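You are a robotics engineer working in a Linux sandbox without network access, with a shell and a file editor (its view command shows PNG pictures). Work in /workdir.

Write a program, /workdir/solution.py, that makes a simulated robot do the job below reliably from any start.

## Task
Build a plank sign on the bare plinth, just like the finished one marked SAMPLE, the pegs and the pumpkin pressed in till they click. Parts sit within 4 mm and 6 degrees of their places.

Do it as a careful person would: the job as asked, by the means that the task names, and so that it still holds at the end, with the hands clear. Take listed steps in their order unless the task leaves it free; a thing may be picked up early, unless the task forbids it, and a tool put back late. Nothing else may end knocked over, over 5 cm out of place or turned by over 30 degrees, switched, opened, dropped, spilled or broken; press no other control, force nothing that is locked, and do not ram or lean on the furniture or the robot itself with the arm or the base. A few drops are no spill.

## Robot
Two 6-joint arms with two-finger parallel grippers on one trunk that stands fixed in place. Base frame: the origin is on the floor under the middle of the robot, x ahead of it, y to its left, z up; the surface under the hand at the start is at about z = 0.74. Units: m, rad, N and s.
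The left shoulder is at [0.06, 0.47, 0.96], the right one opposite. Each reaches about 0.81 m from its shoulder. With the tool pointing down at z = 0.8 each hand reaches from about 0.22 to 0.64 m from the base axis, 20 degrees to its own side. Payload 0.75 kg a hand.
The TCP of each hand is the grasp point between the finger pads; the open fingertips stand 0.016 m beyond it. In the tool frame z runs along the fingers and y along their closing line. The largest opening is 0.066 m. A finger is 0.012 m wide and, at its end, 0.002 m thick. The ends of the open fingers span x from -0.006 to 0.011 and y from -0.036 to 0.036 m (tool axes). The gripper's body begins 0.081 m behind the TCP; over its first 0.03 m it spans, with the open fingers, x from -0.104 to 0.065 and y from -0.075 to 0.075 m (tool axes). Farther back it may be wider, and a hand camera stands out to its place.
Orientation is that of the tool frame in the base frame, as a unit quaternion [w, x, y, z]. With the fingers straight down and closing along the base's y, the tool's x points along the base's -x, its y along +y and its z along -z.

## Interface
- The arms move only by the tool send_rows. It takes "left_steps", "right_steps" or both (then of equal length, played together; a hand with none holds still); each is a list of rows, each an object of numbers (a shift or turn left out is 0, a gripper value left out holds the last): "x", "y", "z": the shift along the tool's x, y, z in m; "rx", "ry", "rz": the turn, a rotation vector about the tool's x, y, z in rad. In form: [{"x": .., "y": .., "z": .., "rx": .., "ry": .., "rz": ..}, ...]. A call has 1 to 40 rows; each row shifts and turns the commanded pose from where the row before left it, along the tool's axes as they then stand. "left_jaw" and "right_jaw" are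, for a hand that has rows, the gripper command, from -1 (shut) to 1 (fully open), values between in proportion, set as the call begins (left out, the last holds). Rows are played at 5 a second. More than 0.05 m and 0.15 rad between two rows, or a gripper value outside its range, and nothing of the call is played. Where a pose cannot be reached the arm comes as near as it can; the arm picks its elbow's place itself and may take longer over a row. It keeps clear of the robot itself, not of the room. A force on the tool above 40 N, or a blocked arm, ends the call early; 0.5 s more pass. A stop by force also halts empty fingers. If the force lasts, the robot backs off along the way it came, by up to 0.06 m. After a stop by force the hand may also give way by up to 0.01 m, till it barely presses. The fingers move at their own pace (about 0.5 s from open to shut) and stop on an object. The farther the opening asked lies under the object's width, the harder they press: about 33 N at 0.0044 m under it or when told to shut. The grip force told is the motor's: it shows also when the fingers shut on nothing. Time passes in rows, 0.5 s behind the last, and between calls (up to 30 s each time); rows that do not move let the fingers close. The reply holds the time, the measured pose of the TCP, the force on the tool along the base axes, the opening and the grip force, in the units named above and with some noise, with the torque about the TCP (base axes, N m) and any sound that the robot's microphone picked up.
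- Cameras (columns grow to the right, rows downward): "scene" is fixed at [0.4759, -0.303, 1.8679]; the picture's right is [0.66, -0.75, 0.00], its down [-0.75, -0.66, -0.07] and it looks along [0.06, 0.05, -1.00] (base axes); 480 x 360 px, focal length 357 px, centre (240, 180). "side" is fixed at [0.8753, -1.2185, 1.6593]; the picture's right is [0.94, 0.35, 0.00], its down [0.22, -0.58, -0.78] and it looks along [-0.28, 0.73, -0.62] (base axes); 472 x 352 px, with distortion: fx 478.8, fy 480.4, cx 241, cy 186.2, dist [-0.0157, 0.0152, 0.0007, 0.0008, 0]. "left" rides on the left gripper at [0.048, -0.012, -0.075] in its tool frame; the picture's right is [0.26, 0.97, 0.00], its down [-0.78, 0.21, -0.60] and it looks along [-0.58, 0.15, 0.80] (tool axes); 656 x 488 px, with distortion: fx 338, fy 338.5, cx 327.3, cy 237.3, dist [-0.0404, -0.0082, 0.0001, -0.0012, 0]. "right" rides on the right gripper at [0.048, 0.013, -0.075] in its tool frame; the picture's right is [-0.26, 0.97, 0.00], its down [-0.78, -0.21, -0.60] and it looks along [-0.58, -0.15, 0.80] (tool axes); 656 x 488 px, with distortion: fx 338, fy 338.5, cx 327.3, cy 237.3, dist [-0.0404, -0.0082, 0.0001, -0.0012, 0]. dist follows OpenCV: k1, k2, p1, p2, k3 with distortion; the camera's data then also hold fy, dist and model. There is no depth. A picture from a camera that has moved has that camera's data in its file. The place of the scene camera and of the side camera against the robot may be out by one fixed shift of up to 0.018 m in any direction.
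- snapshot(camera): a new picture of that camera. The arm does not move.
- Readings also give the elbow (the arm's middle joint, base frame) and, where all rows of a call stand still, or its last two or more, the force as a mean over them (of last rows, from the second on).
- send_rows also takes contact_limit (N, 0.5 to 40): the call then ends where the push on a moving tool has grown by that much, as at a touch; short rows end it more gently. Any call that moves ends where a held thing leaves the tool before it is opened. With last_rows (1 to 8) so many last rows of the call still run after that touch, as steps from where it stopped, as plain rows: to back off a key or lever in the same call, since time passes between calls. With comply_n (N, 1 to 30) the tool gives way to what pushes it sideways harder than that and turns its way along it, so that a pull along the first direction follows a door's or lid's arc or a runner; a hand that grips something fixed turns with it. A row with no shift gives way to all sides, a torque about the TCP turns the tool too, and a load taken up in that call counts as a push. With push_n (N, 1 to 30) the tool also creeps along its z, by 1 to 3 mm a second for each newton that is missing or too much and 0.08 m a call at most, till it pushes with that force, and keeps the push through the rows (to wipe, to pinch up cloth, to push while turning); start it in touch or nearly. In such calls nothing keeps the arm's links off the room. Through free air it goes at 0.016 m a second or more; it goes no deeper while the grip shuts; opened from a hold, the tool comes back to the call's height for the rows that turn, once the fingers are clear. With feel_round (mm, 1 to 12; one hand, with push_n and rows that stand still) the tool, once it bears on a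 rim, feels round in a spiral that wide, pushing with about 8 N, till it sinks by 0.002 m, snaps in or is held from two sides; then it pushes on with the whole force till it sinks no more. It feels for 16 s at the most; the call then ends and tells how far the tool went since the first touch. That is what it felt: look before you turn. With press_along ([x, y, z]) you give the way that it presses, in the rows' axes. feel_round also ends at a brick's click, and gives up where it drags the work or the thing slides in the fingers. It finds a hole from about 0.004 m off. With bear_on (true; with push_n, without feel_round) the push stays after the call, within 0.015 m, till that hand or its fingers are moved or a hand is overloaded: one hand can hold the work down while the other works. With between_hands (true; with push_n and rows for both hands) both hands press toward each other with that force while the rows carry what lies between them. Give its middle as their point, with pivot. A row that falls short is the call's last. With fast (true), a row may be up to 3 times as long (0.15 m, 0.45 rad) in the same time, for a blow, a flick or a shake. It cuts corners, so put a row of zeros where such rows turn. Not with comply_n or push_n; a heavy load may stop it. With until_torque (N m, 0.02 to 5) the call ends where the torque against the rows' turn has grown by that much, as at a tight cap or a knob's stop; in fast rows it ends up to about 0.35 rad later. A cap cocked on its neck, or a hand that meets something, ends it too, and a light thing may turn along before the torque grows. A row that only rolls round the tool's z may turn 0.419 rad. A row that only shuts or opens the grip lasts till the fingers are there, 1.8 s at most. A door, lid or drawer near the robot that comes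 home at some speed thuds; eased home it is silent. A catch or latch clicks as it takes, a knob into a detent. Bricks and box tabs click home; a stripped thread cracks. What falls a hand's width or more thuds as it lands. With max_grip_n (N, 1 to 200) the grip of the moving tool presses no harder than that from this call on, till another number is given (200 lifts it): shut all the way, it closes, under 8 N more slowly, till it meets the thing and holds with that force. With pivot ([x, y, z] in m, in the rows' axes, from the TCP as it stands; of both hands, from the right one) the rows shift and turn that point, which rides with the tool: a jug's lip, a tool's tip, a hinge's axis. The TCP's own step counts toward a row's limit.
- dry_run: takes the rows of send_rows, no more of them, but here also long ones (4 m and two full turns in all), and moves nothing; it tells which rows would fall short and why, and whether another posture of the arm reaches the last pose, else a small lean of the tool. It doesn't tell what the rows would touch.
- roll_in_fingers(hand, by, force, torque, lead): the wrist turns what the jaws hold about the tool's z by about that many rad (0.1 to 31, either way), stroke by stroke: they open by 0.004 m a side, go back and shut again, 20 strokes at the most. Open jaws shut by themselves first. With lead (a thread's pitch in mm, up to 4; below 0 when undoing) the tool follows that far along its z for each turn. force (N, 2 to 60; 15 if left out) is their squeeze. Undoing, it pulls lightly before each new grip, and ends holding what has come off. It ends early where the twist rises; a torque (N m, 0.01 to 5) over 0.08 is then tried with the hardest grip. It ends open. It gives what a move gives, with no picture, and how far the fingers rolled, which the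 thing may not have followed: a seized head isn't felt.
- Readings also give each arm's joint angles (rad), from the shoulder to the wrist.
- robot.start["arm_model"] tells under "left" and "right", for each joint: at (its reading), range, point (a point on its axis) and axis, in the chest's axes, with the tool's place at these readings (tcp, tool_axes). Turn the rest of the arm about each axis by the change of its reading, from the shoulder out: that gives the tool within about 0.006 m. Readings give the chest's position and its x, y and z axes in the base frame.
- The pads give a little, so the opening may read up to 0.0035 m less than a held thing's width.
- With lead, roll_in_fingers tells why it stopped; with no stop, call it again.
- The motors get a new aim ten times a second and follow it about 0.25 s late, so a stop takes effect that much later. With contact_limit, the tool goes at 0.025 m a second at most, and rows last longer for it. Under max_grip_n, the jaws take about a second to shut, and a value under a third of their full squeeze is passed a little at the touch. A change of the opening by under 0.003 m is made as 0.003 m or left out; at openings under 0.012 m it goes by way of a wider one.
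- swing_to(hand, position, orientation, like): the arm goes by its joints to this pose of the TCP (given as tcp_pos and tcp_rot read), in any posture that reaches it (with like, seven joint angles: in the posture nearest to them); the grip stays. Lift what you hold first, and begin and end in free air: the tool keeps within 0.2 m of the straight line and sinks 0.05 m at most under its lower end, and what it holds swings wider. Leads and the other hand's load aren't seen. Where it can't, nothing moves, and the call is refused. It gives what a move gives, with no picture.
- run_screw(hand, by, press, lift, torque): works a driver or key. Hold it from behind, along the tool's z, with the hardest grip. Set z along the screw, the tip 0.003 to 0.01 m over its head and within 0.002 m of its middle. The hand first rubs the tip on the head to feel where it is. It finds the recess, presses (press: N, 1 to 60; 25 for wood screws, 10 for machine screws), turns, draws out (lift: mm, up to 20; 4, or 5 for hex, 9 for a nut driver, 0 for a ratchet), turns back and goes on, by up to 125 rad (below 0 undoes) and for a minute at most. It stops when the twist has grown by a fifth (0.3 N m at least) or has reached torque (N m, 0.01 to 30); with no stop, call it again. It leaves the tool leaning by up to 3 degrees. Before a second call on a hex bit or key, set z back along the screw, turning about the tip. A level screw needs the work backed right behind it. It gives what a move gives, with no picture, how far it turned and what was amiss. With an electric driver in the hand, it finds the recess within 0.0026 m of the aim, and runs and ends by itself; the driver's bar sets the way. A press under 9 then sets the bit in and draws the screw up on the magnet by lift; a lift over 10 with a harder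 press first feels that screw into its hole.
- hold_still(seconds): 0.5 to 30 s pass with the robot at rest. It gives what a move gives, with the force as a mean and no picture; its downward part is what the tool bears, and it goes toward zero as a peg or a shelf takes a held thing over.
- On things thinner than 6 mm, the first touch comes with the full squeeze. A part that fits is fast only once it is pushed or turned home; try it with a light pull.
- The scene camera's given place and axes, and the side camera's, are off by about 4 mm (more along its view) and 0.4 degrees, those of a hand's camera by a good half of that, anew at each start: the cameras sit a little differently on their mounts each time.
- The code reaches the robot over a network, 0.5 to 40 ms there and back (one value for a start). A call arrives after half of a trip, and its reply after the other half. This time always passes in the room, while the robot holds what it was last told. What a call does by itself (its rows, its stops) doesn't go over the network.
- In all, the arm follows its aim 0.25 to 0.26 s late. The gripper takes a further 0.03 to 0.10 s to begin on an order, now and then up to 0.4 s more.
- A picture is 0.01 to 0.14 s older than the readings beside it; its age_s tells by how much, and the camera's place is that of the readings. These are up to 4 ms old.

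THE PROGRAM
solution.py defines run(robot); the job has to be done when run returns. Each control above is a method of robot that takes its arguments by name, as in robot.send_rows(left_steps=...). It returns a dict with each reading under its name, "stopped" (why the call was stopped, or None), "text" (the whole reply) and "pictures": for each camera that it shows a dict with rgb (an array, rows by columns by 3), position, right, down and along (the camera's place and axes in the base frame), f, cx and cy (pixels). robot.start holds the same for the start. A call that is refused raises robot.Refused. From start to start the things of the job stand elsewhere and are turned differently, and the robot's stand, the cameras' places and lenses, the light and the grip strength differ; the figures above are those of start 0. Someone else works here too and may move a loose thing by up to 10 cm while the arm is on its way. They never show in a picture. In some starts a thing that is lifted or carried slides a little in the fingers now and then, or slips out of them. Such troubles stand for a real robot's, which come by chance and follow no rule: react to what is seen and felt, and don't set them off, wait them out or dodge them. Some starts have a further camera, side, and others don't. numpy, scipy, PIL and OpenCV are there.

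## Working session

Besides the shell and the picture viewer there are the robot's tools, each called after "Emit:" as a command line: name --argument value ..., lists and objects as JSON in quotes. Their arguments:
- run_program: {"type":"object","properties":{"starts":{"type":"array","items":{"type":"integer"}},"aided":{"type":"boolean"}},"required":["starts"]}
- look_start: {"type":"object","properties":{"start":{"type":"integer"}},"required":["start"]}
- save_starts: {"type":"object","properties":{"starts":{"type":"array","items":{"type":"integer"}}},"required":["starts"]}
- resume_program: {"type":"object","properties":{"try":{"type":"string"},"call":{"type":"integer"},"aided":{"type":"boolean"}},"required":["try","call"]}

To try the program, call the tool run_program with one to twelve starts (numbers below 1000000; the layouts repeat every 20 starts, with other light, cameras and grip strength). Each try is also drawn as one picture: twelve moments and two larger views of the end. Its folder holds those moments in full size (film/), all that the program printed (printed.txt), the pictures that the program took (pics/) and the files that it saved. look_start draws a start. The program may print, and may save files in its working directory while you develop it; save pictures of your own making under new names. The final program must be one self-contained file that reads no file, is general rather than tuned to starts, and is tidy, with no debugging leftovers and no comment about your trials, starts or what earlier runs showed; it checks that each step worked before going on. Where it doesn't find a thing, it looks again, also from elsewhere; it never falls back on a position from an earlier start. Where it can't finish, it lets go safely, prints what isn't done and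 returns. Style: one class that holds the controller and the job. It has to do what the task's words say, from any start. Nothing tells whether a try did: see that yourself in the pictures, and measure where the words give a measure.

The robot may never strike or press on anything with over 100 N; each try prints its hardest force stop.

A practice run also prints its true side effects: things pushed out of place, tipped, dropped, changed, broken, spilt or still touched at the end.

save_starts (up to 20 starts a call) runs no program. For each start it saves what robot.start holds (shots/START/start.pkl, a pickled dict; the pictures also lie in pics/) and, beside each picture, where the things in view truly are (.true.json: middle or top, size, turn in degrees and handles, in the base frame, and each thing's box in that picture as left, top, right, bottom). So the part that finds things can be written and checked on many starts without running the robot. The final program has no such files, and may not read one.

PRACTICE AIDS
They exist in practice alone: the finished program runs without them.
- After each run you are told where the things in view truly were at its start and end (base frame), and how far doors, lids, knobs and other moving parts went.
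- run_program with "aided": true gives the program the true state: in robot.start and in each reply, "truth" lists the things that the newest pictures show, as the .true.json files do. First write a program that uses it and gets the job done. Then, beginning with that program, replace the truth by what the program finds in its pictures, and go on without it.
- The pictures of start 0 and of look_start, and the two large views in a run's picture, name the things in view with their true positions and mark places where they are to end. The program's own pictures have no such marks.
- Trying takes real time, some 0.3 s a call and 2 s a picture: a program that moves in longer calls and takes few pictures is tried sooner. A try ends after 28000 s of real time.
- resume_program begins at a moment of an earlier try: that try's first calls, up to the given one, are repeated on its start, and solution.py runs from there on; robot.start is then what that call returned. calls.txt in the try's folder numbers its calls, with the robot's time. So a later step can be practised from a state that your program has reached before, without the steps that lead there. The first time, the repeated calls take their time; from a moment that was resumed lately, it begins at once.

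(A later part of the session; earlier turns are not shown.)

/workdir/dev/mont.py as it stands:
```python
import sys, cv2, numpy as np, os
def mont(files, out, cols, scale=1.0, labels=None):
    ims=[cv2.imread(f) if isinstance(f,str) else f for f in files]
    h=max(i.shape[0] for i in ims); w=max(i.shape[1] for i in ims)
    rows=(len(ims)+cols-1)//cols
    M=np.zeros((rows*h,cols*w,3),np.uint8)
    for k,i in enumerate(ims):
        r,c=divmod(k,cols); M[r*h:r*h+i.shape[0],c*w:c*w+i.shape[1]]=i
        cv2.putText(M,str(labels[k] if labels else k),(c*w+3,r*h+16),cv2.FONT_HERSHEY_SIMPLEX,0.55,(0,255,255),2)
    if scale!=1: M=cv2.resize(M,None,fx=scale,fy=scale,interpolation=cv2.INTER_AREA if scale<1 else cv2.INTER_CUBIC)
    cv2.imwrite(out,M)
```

View /workdir/dev/a.png

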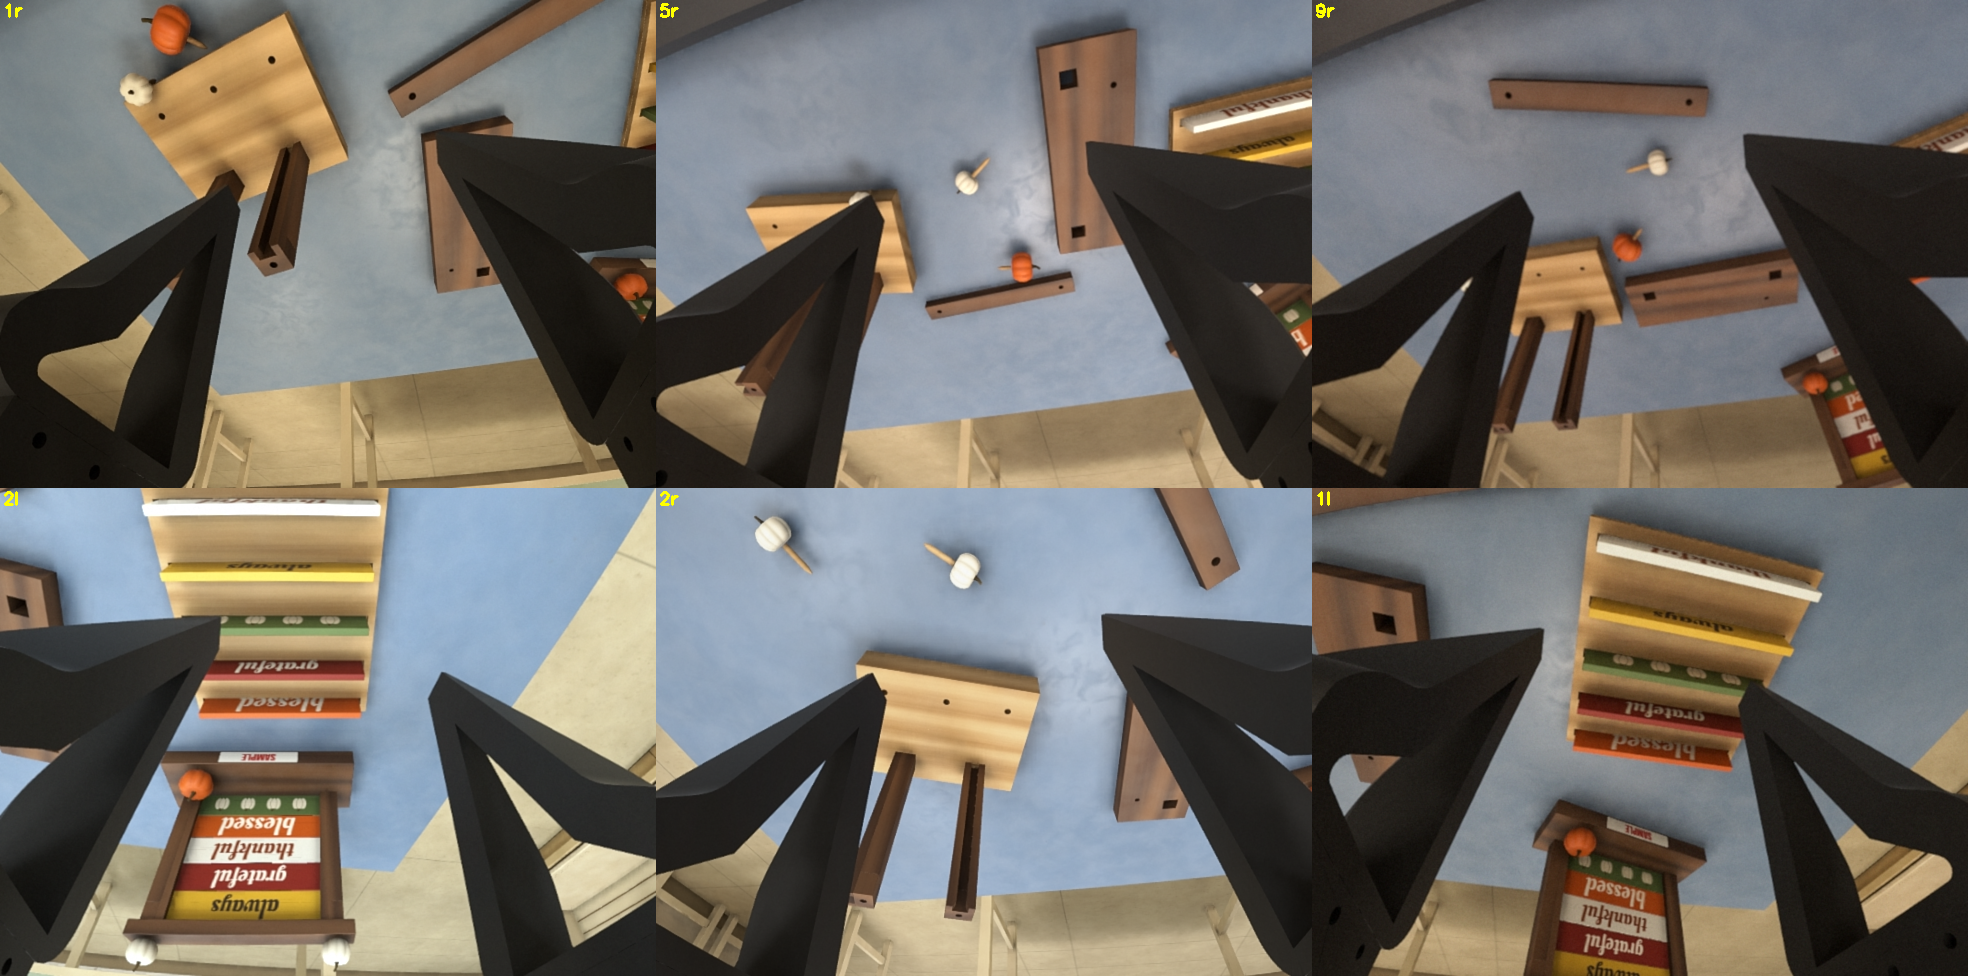

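View /workdir/dev/b.png

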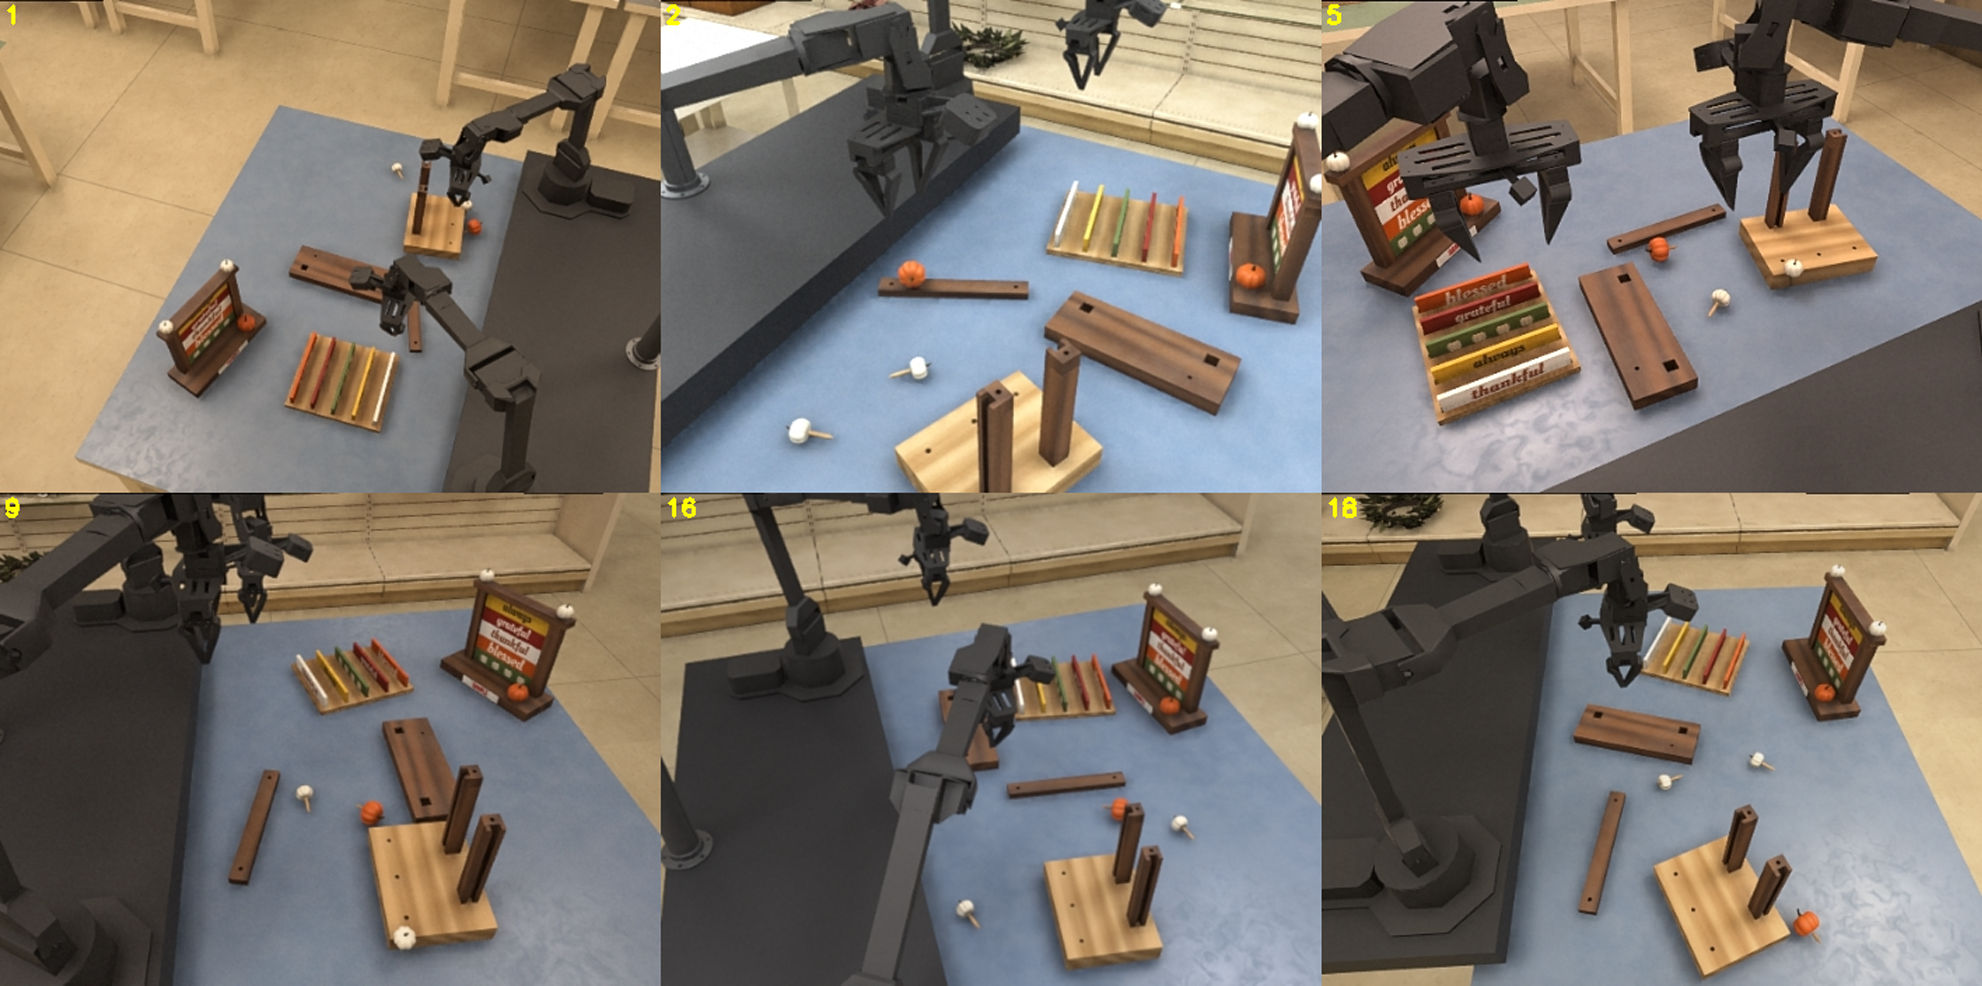

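```bash
cd /workdir; cat > solution.py <<'E'
import time, pickle, os, sys
import numpy as np
def run(robot):
    print(os.getcwd(), [m for m in dir(robot) if not m.startswith('_')])
    print(robot.start.keys())
    def show(tag, f, **k):
        t=time.time()
        try: r=f(**k)
        except robot.Refused as e:
            print(tag,'REFUSED',e); return
        print('##',tag,'real %.2f'%(time.time()-t), list(r.get('pictures',{}).keys()), [k for k in r.keys()])
        print(r['text'])
        return r
    show('zero',robot.send_rows,right_steps=[{}]*2)
    show('zero',robot.send_rows,right_steps=[{}]*2)
    r=show('x',robot.send_rows,right_steps=[{'x':-0.03}]*4)
    show('zero',robot.send_rows,right_steps=[{}]*2)
    show('zero',robot.send_rows,right_steps=[{}]*2)
    show('back',robot.send_rows,right_steps=[{'x':0.03}]*4)
    show('small',robot.send_rows,right_steps=[{'y':0.001}])
    show('small',robot.send_rows,right_steps=[{'y':0.001}])
    show('small',robot.send_rows,right_steps=[{'y':0.001}])
    show('snap',robot.snapshot,camera='right')
    show('snap',robot.snapshot,camera='scene')
    show('dry',robot.dry_run,right_steps=[{'x':-0.4}])
    show('long',robot.send_rows,right_steps=[{'z':0.002}]*40)
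    r=show('hold',robot.hold_still,seconds=1)
    print(r)
E
```

```text
(no output)
```

Emit:
run_program --starts '[0]' --aided true

```text
start 0: the program ran to its end; ended at 19 s after 14 calls; force stops 0; side effects: none; picture: runs/003_start0/film.png
truly, at the start (base frame, m): bare sign plinth middle [0.633, -0.251, 0.753], turned 167.0 degrees; grooved post middle [0.547, -0.42, 0.856], turned 178.0 degrees; grooved post middle [0.544, -0.51, 0.856], turned -92.0 degrees; green plank middle [0.445, 0.119, 0.764], turned -116.0 degrees; orange plank middle [0.538, 0.073, 0.764], turned -116.0 degrees; white plank middle [0.352, 0.165, 0.764], turned -116.0 degrees; red plank middle [0.492, 0.096, 0.764], turned -116.0 degrees; yellow plank middle [0.398, 0.142, 0.764], turned -116.0 degrees; sign cap rail middle [0.423, -0.215, 0.748], turned 103.0 degrees; cream pumpkin peg middle [0.335, -0.114, 0.754], turned 62.0 degrees; cream pumpkin peg middle [0.445, -0.678, 0.754], turned -60.0 degrees; orange wooden pumpkin middle [0.371, -0.27, 0.758], turned -170.0 degrees; plank rack middle [0.445, 0.119, 0.746], turned -116.0 degrees; post and peg rack middle [0.496, -0.464, 0.758], turned -92.0 degrees
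truly, at the end (base frame, m): bare sign plinth middle [0.633, -0.251, 0.753], turned 167.0 degrees; grooved post middle [0.547, -0.42, 0.856], turned 178.0 degrees; grooved post middle [0.544, -0.51, 0.856], turned -92.0 degrees; green plank middle [0.445, 0.119, 0.764], turned -116.0 degrees; orange plank middle [0.538, 0.073, 0.764], turned -116.0 degrees; white plank middle [0.352, 0.165, 0.764], turned -116.0 degrees; red plank middle [0.492, 0.096, 0.764], turned -116.0 degrees; yellow plank middle [0.398, 0.142, 0.764], turned -116.0 degrees; sign cap rail middle [0.423, -0.215, 0.748], turned 103.0 degrees; cream pumpkin peg middle [0.335, -0.114, 0.754], turned 62.0 degrees; cream pumpkin peg middle [0.445, -0.678, 0.754], turned -60.0 degrees; orange wooden pumpkin middle [0.371, -0.27, 0.758], turned -170.0 degrees; post and peg rack middle [0.496, -0.464, 0.758], turned -92.0 degrees; plank rack middle [0.445, 0.119, 0.746], turned -116.0 degrees
cp_rot': [-0.001, 0.0, 1.0, -0.001], 'right_force': [2.5, 1.6, 4.3], 'right_mean force': [2.29, 1.97, 5.66], 'right_wrist_torque': [-0.23, 0.27, -0.01], 'right_width': 0.066, 'right_gripper_force': 0.0, 'right_joint angles': [0.691, 0.052, 0.0, 1.724, 0.0, 1.367, 0.691], 'right_elbow': [0.118, -0.4221, 1.256], 'chest position': [-0.0001, -0.0001, 0.9599], 'chest axes': [[1.0, 0.0, 0.0], [0.0, 1.0, 0.0], [0.0, 0.0, 1.0]], 'truth': [{'name': 'bare sign plinth', 'centre': [0.633, -0.251, 0.753], 'size': [0.27, 0.1, 0.026], 'yaw': 167.0, 'tilt': 0, 'foot_top_z': [0.74, 0.766]}, {'name': 'grooved post', 'centre': [0.547, -0.42, 0.856], 'size': [0.026, 0.026, 0.203], 'yaw': 178.0, 'tilt': 0, 'foot_top_z': [0.754, 0.957]}, {'name': 'grooved post', 'centre': [0.544, -0.51, 0.856], 'size': [0.026, 0.026, 0.203], 'yaw': -92.0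, 'tilt': 0, 'foot_top_z': [0.754, 0.957]}, {'name': 'green plank', 'centre': [0.445, 0.119, 0.764], 'size': [0.19, 0.008, 0.036], 'yaw': -116.0, 'tilt': 0, 'foot_top_z': [0.746, 0.782]}, {'name': 'orange plank', 'centre': [0.538, 0.073, 0.764], 'size': [0.19, 0.008, 0.036], 'yaw': -116.0, 'tilt': 0, 'foot_top_z': [0.746, 0.782]}, {'name': 'white plank', 'centre': [0.352, 0.165, 0.764], 'size': [0.19, 0.008, 0.036], 'yaw': -116.0, 'tilt': 0, 'foot_top_z': [0.746, 0.782]}, {'name': 'red plank', 'centre': [0.492, 0.096, 0.764], 'size': [0.19, 0.008, 0.036], 'yaw': -116.0, 'tilt': 0, 'foot_top_z': [0.746, 0.782]}, {'name': 'yellow plank', 'centre': [0.398, 0.142, 0.764], 'size': [0.19, 0.008, 0.036], 'yaw': -116.0, 'tilt': 0, 'foot_top_z': [0.746, 0.782]}, {'name': 'sign cap rail', 'centre': [0.423, -0.215, 0.748], 'size': [0.25, 0.032, 0.016], 'yaw': 103.0, 'tilt': 0, 'foot_top_z': [0.74, 0.756]}, {'name': 'cream pumpkin peg', 'centre': [0.335, -0.114, 0.754], 'size': [0.031, 0.031, 0.062], 'yaw': 62.0, 'tilt': 84, 'foot_top_z': [0.735, 0.773]}, {'name': 'cream pumpkin peg', 'centre': [0.445, -0.678, 0.754], 'size': [0.031, 0.031, 0.062], 'yaw': -60.0, 'tilt': 84, 'foot_top_z': [0.732, 0.776]}, {'name': 'orange wooden pumpkin', 'centre': [0.371, -0.27, 0.758], 'size': [0.045, 0.045, 0.062], 'yaw': -170.0, 'tilt': 55, 'foot_top_z': [0.718, 0.799]}, {'name': 'post and peg rack', 'centre': [0.496, -0.464, 0.758], 'size': [0.2, 0.16, 0.036], 'yaw': -92.0, 'tilt': 0, 'foot_top_z': [0.74, 0.776]}, {'name': 'plank rack', 'centre': [0.445, 0.119, 0.746], 'size': [0.21, 0.24, 0.013], 'yaw': -116.0, 'tilt': 0, 'foot_top_z': [0.74, 0.753]}], 'pictures': {}}
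```

```bash
cd /workdir; ls -R runs/003_start0 | head -40; cat runs/003_start0/calls.txt | cut -c1-150; grep -v '^left_\|^chest' runs/003_start0/printed.txt | cut -c1-260 | grep -v "elbow\|width\|gripper_force\|wrist_torque" | head -110
```

```text
runs/003_start0:
calls.txt
film
film.png
pics
printed.txt
solution.py

runs/003_start0/film:
00_0s.png
01_0s.png
02_5s.png
03_5s.png
04_5s.png
05_9s.png
06_9s.png
07_17s.png
08_17s.png
09_17s.png
10_19s.png
11_19s.png

runs/003_start0/pics:
000_left.json
000_left.png
000_right.json
000_right.png
000_scene.json
000_scene.png
000_side.json
000_side.png
011_right.json
011_right.png
012_scene.json
012_scene.png
1 1.0 s send_rows
2 1.9 s send_rows
3 3.2 s send_rows
4 4.1 s send_rows
5 5.0 s send_rows
6 6.4 s send_rows
7 7.1 s send_rows
8 7.8 s send_rows
9 8.5 s send_rows
10 8.5 s snapshot
11 8.6 s snapshot
12 8.6 s dry_run
13 17.1 s send_rows
14 18.6 s hold_still
/workdir/runs/003_start0 ['Refused', 'start']
time_s: 1.0
right_tcp_pos: [0.3441, -0.2384, 1.0712]
right_tcp_rot: [-0.004, 0.0, 1.0, -0.003]
right_force: [-1.2, 0.3, -0.1]
right_mean force: [-0.26, -0.07, -0.3]
right_joint angles: [0.684, 0.033, 0.0, 1.496, 0.0, 1.625, 0.684]
right joints allow a turn about the tool's z of: [2.269, -3.665]
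time_s: 1.9
right_tcp_pos: [0.3441, -0.2384, 1.0711]
right_tcp_rot: [-0.004, 0.0, 1.0, -0.003]
right_force: [-1.2, -0.6, -0.2]
right_mean force: [-0.4, -0.21, 0.04]
right_joint angles: [0.684, 0.033, 0.0, 1.496, 0.0, 1.625, 0.684]
right joints allow a turn about the tool's z of: [2.269, -3.665]
time_s: 3.2
right_tcp_pos: [0.4601, -0.2391, 1.0703]
right_tcp_rot: [-0.004, 0.001, 1.0, -0.003]
right_force: [-15.8, -8.8, -9.8]
right_joint angles: [0.524, 0.389, 0.0, 0.998, 0.0, 1.765, 0.525]
right joints allow a turn about the tool's z of: [2.443, -3.491]
time_s: 4.1
right_tcp_pos: [0.4612, -0.2388, 1.0704]
right_tcp_rot: [-0.003, 0.001, 1.0, -0.003]
right_force: [-16.7, -7.9, -9.4]
right_mean force: [-16.76, -9.16, -10.13]
right_joint angles: [0.524, 0.393, 0.0, 0.991, 0.0, 1.766, 0.524]
right joints allow a turn about the tool's z of: [2.443, -3.491]
time_s: 5.0
right_tcp_pos: [0.4613, -0.2388, 1.0705]
right_tcp_rot: [-0.003, 0.001, 1.0, -0.003]
right_force: [-15.1, -8.9, -8.2]
right_mean force: [-16.07, -8.62, -9.47]
right_joint angles: [0.524, 0.393, 0.0, 0.99, 0.0, 1.766, 0.524]
right joints allow a turn about the tool's z of: [2.443, -3.491]
time_s: 6.4
right_tcp_pos: [0.3469, -0.2353, 1.0645]
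right_tcp_rot: [-0.011, 0.0, 1.0, -0.01]
right_force: [11.0, 9.4, 6.0]
right_joint angles: [0.686, 0.058, 0.0, 1.485, 0.0, 1.627, 0.686]
right joints allow a turn about the tool's z of: [2.269, -3.665]
time_s: 7.1
right_tcp_pos: [0.346, -0.2353, 1.064]
right_tcp_rot: [-0.011, 0.0, 1.0, -0.01]
right_force: [9.3, 7.7, 2.9]
right_joint angles: [0.688, 0.054, 0.0, 1.491, 0.0, 1.627, 0.686]
right joints allow a turn about the tool's z of: [2.269, -3.665]
time_s: 7.8
right_tcp_pos: [0.346, -0.2353, 1.0641]
right_tcp_rot: [-0.011, 0.0, 1.0, -0.01]
right_force: [5.8, 4.7, -0.1]
right_joint angles: [0.688, 0.054, 0.0, 1.491, 0.0, 1.627, 0.686]
right joints allow a turn about the tool's z of: [2.269, -3.665]
time_s: 8.5
right_tcp_pos: [0.3455, -0.2349, 1.0644]
right_tcp_rot: [-0.011, 0.0, 1.0, -0.01]
right_force: [2.7, 0.7, -2.6]
right_joint angles: [0.689, 0.054, 0.0, 1.491, 0.0, 1.627, 0.689]
right joints allow a turn about the tool's z of: [2.269, -3.665]
## snap real 1.19 ['right'] ['stopped', 'text', 'taken', 'truth', 'pictures']
taken
## snap real 0.46 ['scene'] ['stopped', 'text', 'taken', 'truth', 'pictures']
taken
## dry real 0.21 [] ['stopped', 'text', 'right hand would fall short', 'truth', 'pictures']
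right hand would fall short: row 1 (row 1: the arm is stretched; short by 0.222 m and 0.0 rad; no clear posture reaches the last pose from here)
time_s: 17.1
right_tcp_pos: [0.3442, -0.2351, 0.9959]
right_tcp_rot: [0.0, 0.0, 1.0, -0.001]
right_force: [2.6, 1.8, 5.4]
right_joint angles: [0.691, 0.052, 0.0, 1.723, 0.0, 1.368, 0.691]
right joints allow a turn about the tool's z of: [2.269, -3.665]
time_s: 18.6
right_tcp_pos: [0.344, -0.2353, 0.9954]
right_tcp_rot: [-0.001, 0.0, 1.0, -0.001]
right_force: [2.5, 1.6, 4.3]
right_mean force: [2.29, 1.97, 5.66]
right_joint angles: [0.691, 0.052, 0.0, 1.724, 0.0, 1.367, 0.691]
```

```bash
cd /workdir; grep '##' runs/003_start0/printed.txt | cut -c1-40; cat > dev/x0.py <<'E'
import time, pickle
import numpy as np, cv2
from scipy.spatial.transform import Rotation as Rot

def rotv(v): return cv2.Rodrigues(np.asarray(v,float))[0]
def logr(R): return Rot.from_matrix(R).as_rotvec()
def rx(a): c,s=np.cos(a),np.sin(a); return np.array([[1,0,0],[0,c,-s],[0,s,c]])
def ry(a): c,s=np.cos(a),np.sin(a); return np.array([[c,0,s],[0,1,0],[-s,0,c]])
def rz(a): c,s=np.cos(a),np.sin(a); return np.array([[c,-s,0],[s,c,0],[0,0,1]])
def pose(R=None,p=(0,0,0)):
    T=np.eye(4); T[:3,3]=p
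    if R is not None: T[:3,:3]=R
    return T
def inv(T): return pose(T[:3,:3].T,-T[:3,:3].T@T[:3,3])
def unit(v): v=np.asarray(v,float); return v/np.linalg.norm(v)
def wrap(a): return (a+np.pi)%(2*np.pi)-np.pi
DOWN=np.diag([-1.,1,-1])
TOOL=ry(np.pi/2)@rz(0)
class Arm:
    def __init__(s,model,chest):
        P=np.array(model['point']); ax=np.array(model['axis'])
        s.sh=P[1]+chest
        s.m=np.sign(ax[0][2]); s.sign=np.array([s.m,1,1,s.m,1,s.m])
        s.l1=np.hypot(.3,.06); s.l2=.3; s.l3=np.linalg.norm(np.array(model['tcp'])-P[5])
        s.off=np.arctan2(.06,.3)
        s.lim=np.array(model['range'])[[0,1,3,4,5,6]]
    def canon(s,q7): return np.array(q7)[[0,1,3,4,5,6]]*s.sign
    def fk(s,q):
        R=rz(q[0]); e=s.sh+R@ry(q[1]+s.off)@[0,0,s.l1]
        R=R@ry(q[1]+q[2]-np.pi/2); w=e+R[:,0]*s.l2
        R=R@rx(q[3])@ry(q[4])@rx(q[5])
        return pose(R@TOOL,w+R[:,0]*s.l3)
    def ik(s,T,near=None):
        w=T[:3,3]-T[:3,2]*s.l3-s.sh; d=np.linalg.norm(w)
        if d>s.l1+s.l2-1e-4: return None
        q0=np.arctan2(w[1],w[0]); r=np.hypot(w[0],w[1])
        bend=np.arccos((d*d-s.l1**2-s.l2**2)/(2*s.l1*s.l2))
        a=np.arctan2(r,w[2])-np.arctan2(s.l2*np.sin(bend),s.l1+s.l2*np.cos(bend))
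        q1=a-s.off; q2=bend+s.off
        M=(rz(q0)@ry(q1+q2-np.pi/2)).T@T[:3,:3]@TOOL.T
        q4=np.arccos(np.clip(M[0,0],-1,1)); q3=np.arctan2(M[1,0],-M[2,0]); q5=np.arctan2(M[0,1],M[0,2])
        return np.array([q0,q1,q2,q3,q4,q5])
class X:
    def __init__(s,robot):
        s.r=robot; st=robot.start; s.last=st; s.log=[]
        s.arm={h:Arm(st['arm_model'][h],np.array(st['chest position'])) for h in('left','right')}
        s.cmd={h:s.read(h) for h in s.arm}
        s.n=0
    def read(s,h):
        w,x,y,z=s.last[h+'_tcp_rot']; return pose(Rot.from_quat([x,y,z,w]).as_matrix(),s.last[h+'_tcp_pos'])
    def q(s,h): return s.arm[h].canon(s.last[h+'_joint angles'])
    def call(s,name,**k):
        r=getattr(s.r,name)(**k); s.n+=1
        if 'left_tcp_pos' in r or 'right_tcp_pos' in r: s.last={**s.last,**r}
        s.log.append(dict(name=name,n=s.n,args={a:b for a,b in k.items() if not a.endswith('steps')},cmd={h:T.copy() for h,T in s.cmd.items()},
            reply={a:b for a,b in s.last.items() if a not in('pictures','arm_model')},pics=r.get('pictures'),truth=r.get('truth')))
        if r.get('stopped'): print('STOP',s.n,r['stopped'])
        return r
    def rows(s,h,path):
        out=[]; T=s.cmd[h]
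        for U in path:
            D=inv(T)@U; v=logr(D[:3,:3]); T=U
            out.append(dict(zip(('x','y','z','rx','ry','rz'),map(float,(*D[:3,3],*v)))))
        s.cmd[h]=T
        return out
    def line(s,h,T,v=0.03,w=0.12,still=1,jaw=None,**k):
        A=s.cmd[h]; r=logr(A[:3,:3].T@T[:3,:3]); d=T[:3,3]-A[:3,3]
        n=int(max(1,np.ceil(np.linalg.norm(d)/v),np.ceil(np.linalg.norm(r)/w)))
        path=[pose(A[:3,:3]@rotv(r*i/n),A[:3,3]+d*i/n) for i in range(1,n+1)]+[T]*still
        return s.play(h,path,jaw,**k)
    def play(s,h,path,jaw=None,**k):
        if jaw is not None: k[h+'_jaw']=jaw
        for i in range(0,len(path),40):
            r=s.call('send_rows',**{h+'_steps':s.rows(h,path[i:i+40])},**k)
        return r
    def joint(s,h,T,still=1,jaw=None):
        a=s.arm[h]; q0=a.ik(s.cmd[h]); q1=a.ik(T) if np.shape(T)==(4,4) else np.array(T)
        assert q1 is not None, 'unreachable'
        n=2
        while True:
            path=[a.fk(q0+(q1-q0)*i/n) for i in range(n+1)]
            if all(np.linalg.norm(A[:3,3]-B[:3,3])<.04 and np.linalg.norm(logr(A[:3,:3].T@B[:3,:3]))<.14 for A,B in zip(path,path[1:])): break
            n+=1
        return s.play(h,path[1:]+[path[-1]]*still,jaw)
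    def snap(s,c): return s.call('snapshot',camera=c)['pictures'][c]
    def cam_in_tool(s,h):
        p=s.r.start['pictures'][h]; w,x,y,z=s.r.start[h+'_tcp_rot']
        T=pose(Rot.from_quat([x,y,z,w]).as_matrix(),s.r.start[h+'_tcp_pos'])
        return inv(T)@pose(np.array([p['right'],p['down'],p['along']]).T,p['position'])
    def save(s): pickle.dump(dict(start=s.r.start,log=s.log),open('log.pkl','wb'))
def toolpose(p,az=0,tilt=0,roll=0):
    return pose(rz(az)@ry(-tilt)@DOWN@rz(roll),p)
E
cat > dev/e1.py <<'E'
def run(robot):
    x=X(robot)
    try:
        for h in x.arm:
            print(h, np.round(x.arm[h].fk(x.q(h))-x.read(h),4), x.arm[h].ik(x.read(h)), x.q(h), x.cam_in_tool(h))
        def look(h,target,dist,az,tilt,roll=0,row=120):
            C=x.cam_in_tool(h); T=toolpose((0,0,0),az,tilt,roll); W=T@C
            ray=unit(W[:3,:3]@[0,(row-237)/338,1])
            T[:3,3]=np.array(target)-ray*dist-W[:3,3]
            print(h,np.round(T[:3,3],3),x.arm[h].ik(T))
            if x.arm[h].ik(T) is None: return
            U=x.cmd[h].copy()
            if U[2,3]<1.0 and np.linalg.norm(U[:2,3]-T[:2,3])>0.05:
                pass
            x.joint(h,T,still=2); x.snap(h)
        R='right'; L='left'
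        x.joint(L,toolpose((0.3,0.35,1.05),-0.5)); 
        look(R,(0.547,-0.42,0.957),0.2,0,0.0)
        look(R,(0.547,-0.42,0.957),0.14,0,0.0)
        look(R,(0.547,-0.42,0.957),0.14,0,0.6)
        look(R,(0.544,-0.51,0.957),0.14,0,0.0)
        look(R,(0.544,-0.51,0.957),0.14,1.2,0.3)
        look(R,(0.496,-0.464,0.776),0.36,0,0.0)
        look(R,(0.423,-0.215,0.756),0.36,0.3,0.0)
        look(R,(0.423,-0.215,0.756),0.2,0.3,0.0)
        look(R,(0.371,-0.27,0.758),0.14,0.3,0.0)
        look(R,(0.371,-0.27,0.758),0.14,1.6,0.3)
        look(R,(0.335,-0.114,0.754),0.14,1.0,0.0)
        look(R,(0.335,-0.114,0.754),0.14,-0.4,0.0)
        look(R,(0.335,-0.114,0.754),0.3,0.4,0.0)
        look(R,(0.633,-0.251,0.766),0.25,0.4,0.2)
        look(R,(0.53,-0.24,0.766),0.14,0.4,0.0)
        look(R,(0.53,-0.24,0.766),0.14,0.0,0.5)
        look(R,(0.633,-0.251,0.766),0.3,0.4,0.3)
        look(L,(0.445,0.119,0.764),0.25,-0.45,0.0)
        look(L,(0.352,0.165,0.764),0.16,-0.45,0.0)
        look(L,(0.352+0.04,0.165+0.085,0.764),0.14,-1.5,0.2)
        look(L,(0.352+0.04,0.165+0.085,0.764),0.14,-0.45,0.4)
        look(L,(0.78,0.1,0.87),0.35,-0.45,0.7)
        look(L,(0.78,0.1,0.95),0.22,-0.45,0.7)
        x.snap('scene'); x.snap('side')
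    finally: x.save()
E
cat dev/x0.py dev/e1.py > solution.py
```

```text
## zero real 0.74 [] ['stopped', 'text',
## zero real 0.65 [] ['stopped', 'text',
## x real 0.87 [] ['stopped', 'text', 't
## zero real 0.54 [] ['stopped', 'text',
## zero real 0.58 [] ['stopped', 'text',
## back real 1.27 [] ['stopped', 'text',
## small real 0.50 [] ['stopped', 'text'
## small real 0.46 [] ['stopped', 'text'
## small real 0.51 [] ['stopped', 'text'
## snap real 1.19 ['right'] ['stopped', 
## snap real 0.46 ['scene'] ['stopped', 
## dry real 0.21 [] ['stopped', 'text', 
## long real 4.16 [] ['stopped', 'text',
## hold real 1.47 [] ['stopped', 'text',
```

Emit:
run_program --starts '[0]'

```text
start 0: the program ran to its end; ended at 53 s after 47 calls; force stops 0; side effects: none; picture: runs/004_start0/film.png
truly, at the start (base frame, m): bare sign plinth middle [0.633, -0.251, 0.753], turned 167.0 degrees; grooved post middle [0.547, -0.42, 0.856], turned 178.0 degrees; grooved post middle [0.544, -0.51, 0.856], turned -92.0 degrees; green plank middle [0.445, 0.119, 0.764], turned -116.0 degrees; orange plank middle [0.538, 0.073, 0.764], turned -116.0 degrees; white plank middle [0.352, 0.165, 0.764], turned -116.0 degrees; red plank middle [0.492, 0.096, 0.764], turned -116.0 degrees; yellow plank middle [0.398, 0.142, 0.764], turned -116.0 degrees; sign cap rail middle [0.423, -0.215, 0.748], turned 103.0 degrees; cream pumpkin peg middle [0.335, -0.114, 0.754], turned 62.0 degrees; cream pumpkin peg middle [0.445, -0.678, 0.754], turned -60.0 degrees; orange wooden pumpkin middle [0.371, -0.27, 0.758], turned -170.0 degrees; plank rack middle [0.445, 0.119, 0.746], turned -116.0 degrees; post and peg rack middle [0.496, -0.464, 0.758], turned -92.0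 degrees
truly, at the end (base frame, m): bare sign plinth middle [0.633, -0.251, 0.753], turned 167.0 degrees; grooved post middle [0.547, -0.42, 0.856], turned 178.0 degrees; grooved post middle [0.544, -0.51, 0.856], turned -92.0 degrees; green plank middle [0.445, 0.119, 0.764], turned -116.0 degrees; orange plank middle [0.538, 0.073, 0.764], turned -116.0 degrees; white plank middle [0.352, 0.165, 0.764], turned -116.0 degrees; red plank middle [0.492, 0.096, 0.764], turned -116.0 degrees; yellow plank middle [0.398, 0.142, 0.764], turned -116.0 degrees; sign cap rail middle [0.423, -0.215, 0.748], turned 103.0 degrees; cream pumpkin peg middle [0.335, -0.114, 0.754], turned 62.0 degrees; cream pumpkin peg middle [0.445, -0.678, 0.754], turned -60.0 degrees; orange wooden pumpkin middle [0.371, -0.27, 0.758], turned -170.0 degrees; post and peg rack middle [0.496, -0.464, 0.758], turned -92.0 degrees; plank rack middle [0.445, 0.119, 0.746], turned -116.0 degrees; finished sample sign middle [0.801, 0.1, 0.867], turned -50.0 degrees
61559985e-01 8.73441116e-01 7.00581028e-18
 1.80659155e+00 1.11478367e-01]
right [ 0.554 -0.422  1.015] [9.80728955e-02 5.01062555e-01 1.00133271e+00 6.00966407e-18
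 1.63919739e+00 9.80728955e-02]
right [ 0.52  -0.422  1.009] [ 0.13906843  0.00980376  1.85141836 -0.12348185  0.68863109  0.21055221]
right [ 0.551 -0.512  1.015] [-8.42414518e-02  4.84793434e-01  1.02818797e+00 -5.16082509e-18
  1.62861125e+00 -8.42414518e-02]
right [ 0.541 -0.521  1.014] [-0.22557609  0.40065772  1.19551017  0.29743401  1.50375928 -1.4394189 ]
right [ 0.438 -0.448  1.044] [5.77992146e-02 6.38023857e-02 1.54749320e+00 3.54011373e-18
 1.53029707e+00 5.77992146e-02]
right [ 0.363 -0.217  1.024] [6.95708428e-01 1.21882837e-01 1.53924285e+00 2.36993588e-17
 1.48046696e+00 3.95708428e-01]
right [ 0.412 -0.215  0.871] [6.27255205e-01 3.93939686e-01 1.67379010e+00 2.23910675e-17
 1.07386287e+00 3.27255205e-01]
right [ 0.378 -0.27   0.816] [5.62983834e-01 3.45011448e-01 1.98370803e+00 2.19178051e-17
 8.12873172e-01 2.62983834e-01]
right [ 0.373 -0.281  0.815] [ 0.39251092  0.28496782  2.13290496  0.46260346  0.66742214 -1.56536999]
right [ 0.34  -0.109  0.812] [ 9.10933210e-01  5.58943084e-01  1.61723472e+00 -6.62368849e-18
  9.65414847e-01 -8.90667900e-02]
right [ 0.34  -0.118  0.812] [8.98099990e-01 5.41626274e-01 1.64922910e+00 7.24582154e-17
 9.50737280e-01 1.29809999e+00]
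right [ 0.294 -0.12   0.964] [9.82999257e-01 2.42145823e-01 1.57311176e+00 3.47432455e-17
 1.32633507e+00 5.82999257e-01]
right [ 0.577 -0.267  0.92 ] [ 0.37239507  0.61098678  1.14427903  0.00591524  1.18640711 -0.02927314]
right [ 0.537 -0.239  0.824] [4.51622103e-01 7.65428707e-01 1.18419795e+00 3.40065195e-18
 1.19196599e+00 5.16221028e-02]
right [ 0.508 -0.242  0.82 ] [ 0.57553155  0.49772236  1.80083757 -0.59238506  0.48629355  1.05432761]
right [ 0.536 -0.28   0.955] [ 0.37725924  0.36285855  1.45432085  0.00786448  1.02449998 -0.02581127]
left [0.42  0.124 0.929] [-7.65951044e-01  5.37729793e-01  1.22836035e+00 -1.93948304e-17
  1.37550251e+00 -3.15951044e-01]
left [0.354 0.164 0.843] [-8.05149635e-01  4.12061109e-01  1.75293672e+00 -2.56969229e-17
  9.76594824e-01 -3.55149635e-01]
left [0.393 0.255 0.824] [-0.48819014  0.33162311  1.98684264 -0.2546647   0.73230392  1.19393341]
left [0.378 0.259 0.822] [-0.62096727  0.20245263  2.27142571  0.24150262  0.28069695 -0.39009714]
left [0.586 0.178 1.034] [-0.52247712  0.40787855  1.24418235  0.06559534  0.7919031  -0.10158755]
left [0.688 0.139 1.044] None
```

```bash
cd /workdir; head -24 runs/004_start0/printed.txt | cut -c1-200; ls runs/004_start0/pics/*.png | tr '\n' ' '; python3 - <<'E'
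import sys,glob; sys.path.insert(0,'dev')
from mont import *
f=[x for x in sorted(glob.glob('runs/004_start0/pics/*.png')) if '/000' not in x]
mont(f[:6],'dev/a.png',3,labels=[x[-13:] for x in f[:6]])
mont(f[6:12],'dev/b.png',3,labels=[x[-13:] for x in f[6:12]])
mont(f[13:22],'dev/c.png',3,labels=[x[-13:] for x in f[13:22]])
E
```

```text
left [[ 0.      0.001  -0.0022  0.    ]
 [ 0.001   0.     -0.0012 -0.0004]
 [ 0.0022 -0.0012 -0.     -0.    ]
 [ 0.      0.      0.      0.    ]] [-1.0527307   0.27466469  1.14684625  0.0024998   1.73248722 -1.05234357] [-1.052  0.276  1.145 -0.     1.733 -1.051] [[ 2.55923151e-01 -7.75513836e-01 -5.77109966e
 [ 9.66769453e-01  2.05658491e-01  1.52270102e-01 -1.24170297e-02]
 [ 5.24463021e-04 -5.96881877e-01  8.02283001e-01 -7.35617135e-02]
 [ 0.00000000e+00  0.00000000e+00  0.00000000e+00  1.00000000e+00]]
right [[ 0.     -0.     -0.0016  0.0003]
 [ 0.     -0.     -0.0018  0.0003]
 [ 0.0016 -0.0018  0.     -0.0006]
 [ 0.      0.      0.      0.    ]] [6.83764146e-01 2.99434589e-02 1.49772732e+00 4.03080047e-04
 1.62391368e+00 6.83783536e-01] [0.684 0.033 1.496 0.    1.625 0.684] [[-0.25613981 -0.77443041 -0.57842295  0.04760439]
 [ 0.96662985 -0.20457719 -0.15408279  0.01254671]
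 [ 0.00105135 -0.59869779  0.80103726 -0.07539822]
 [ 0.          0.          0.          1.        ]]
right [ 0.536 -0.417  1.072] [1.11478367e-01 4.61559985e-01 8.73441116e-01 7.00581028e-18
 1.80659155e+00 1.11478367e-01]
right [ 0.554 -0.422  1.015] [9.80728955e-02 5.01062555e-01 1.00133271e+00 6.00966407e-18
 1.63919739e+00 9.80728955e-02]
right [ 0.52  -0.422  1.009] [ 0.13906843  0.00980376  1.85141836 -0.12348185  0.68863109  0.21055221]
right [ 0.551 -0.512  1.015] [-8.42414518e-02  4.84793434e-01  1.02818797e+00 -5.16082509e-18
  1.62861125e+00 -8.42414518e-02]
right [ 0.541 -0.521  1.014] [-0.22557609  0.40065772  1.19551017  0.29743401  1.50375928 -1.4394189 ]
right [ 0.438 -0.448  1.044] [5.77992146e-02 6.38023857e-02 1.54749320e+00 3.54011373e-18
runs/004_start0/pics/000_left.png runs/004_start0/pics/000_right.png runs/004_start0/pics/000_scene.png runs/004_start0/pics/000_side.png runs/004_start0/pics/003_right.png runs/004_start0/pics/006_right.png runs/004_start0/pics/008_right.png runs/004_start0/pics/010_right.png runs/004_start0/pics/013_right.png runs/004_start0/pics/015_right.png runs/004_start0/pics/018_right.png runs/004_start0/pics/020_right.png runs/004_start0/pics/022_right.png runs/004_start0/pics/025_right.png runs/004_start0/pics/027_right.png runs/004_start0/pics/030_right.png runs/004_start0/pics/032_right.png runs/004_start0/pics/035_right.png runs/004_start0/pics/037_right.png runs/004_start0/pics/039_right.png runs/004_start0/pics/042_right.png runs/004_start0/pics/044_left.png runs/004_start0/pics/046_left.png runs/004_start0/pics/049_left.png runs/004_start0/pics/051_left.png runs/004_start0/pics/054_left.png runs/004_start0/pics/055_scene.png runs/004_start0/pics/056_side.png 
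```

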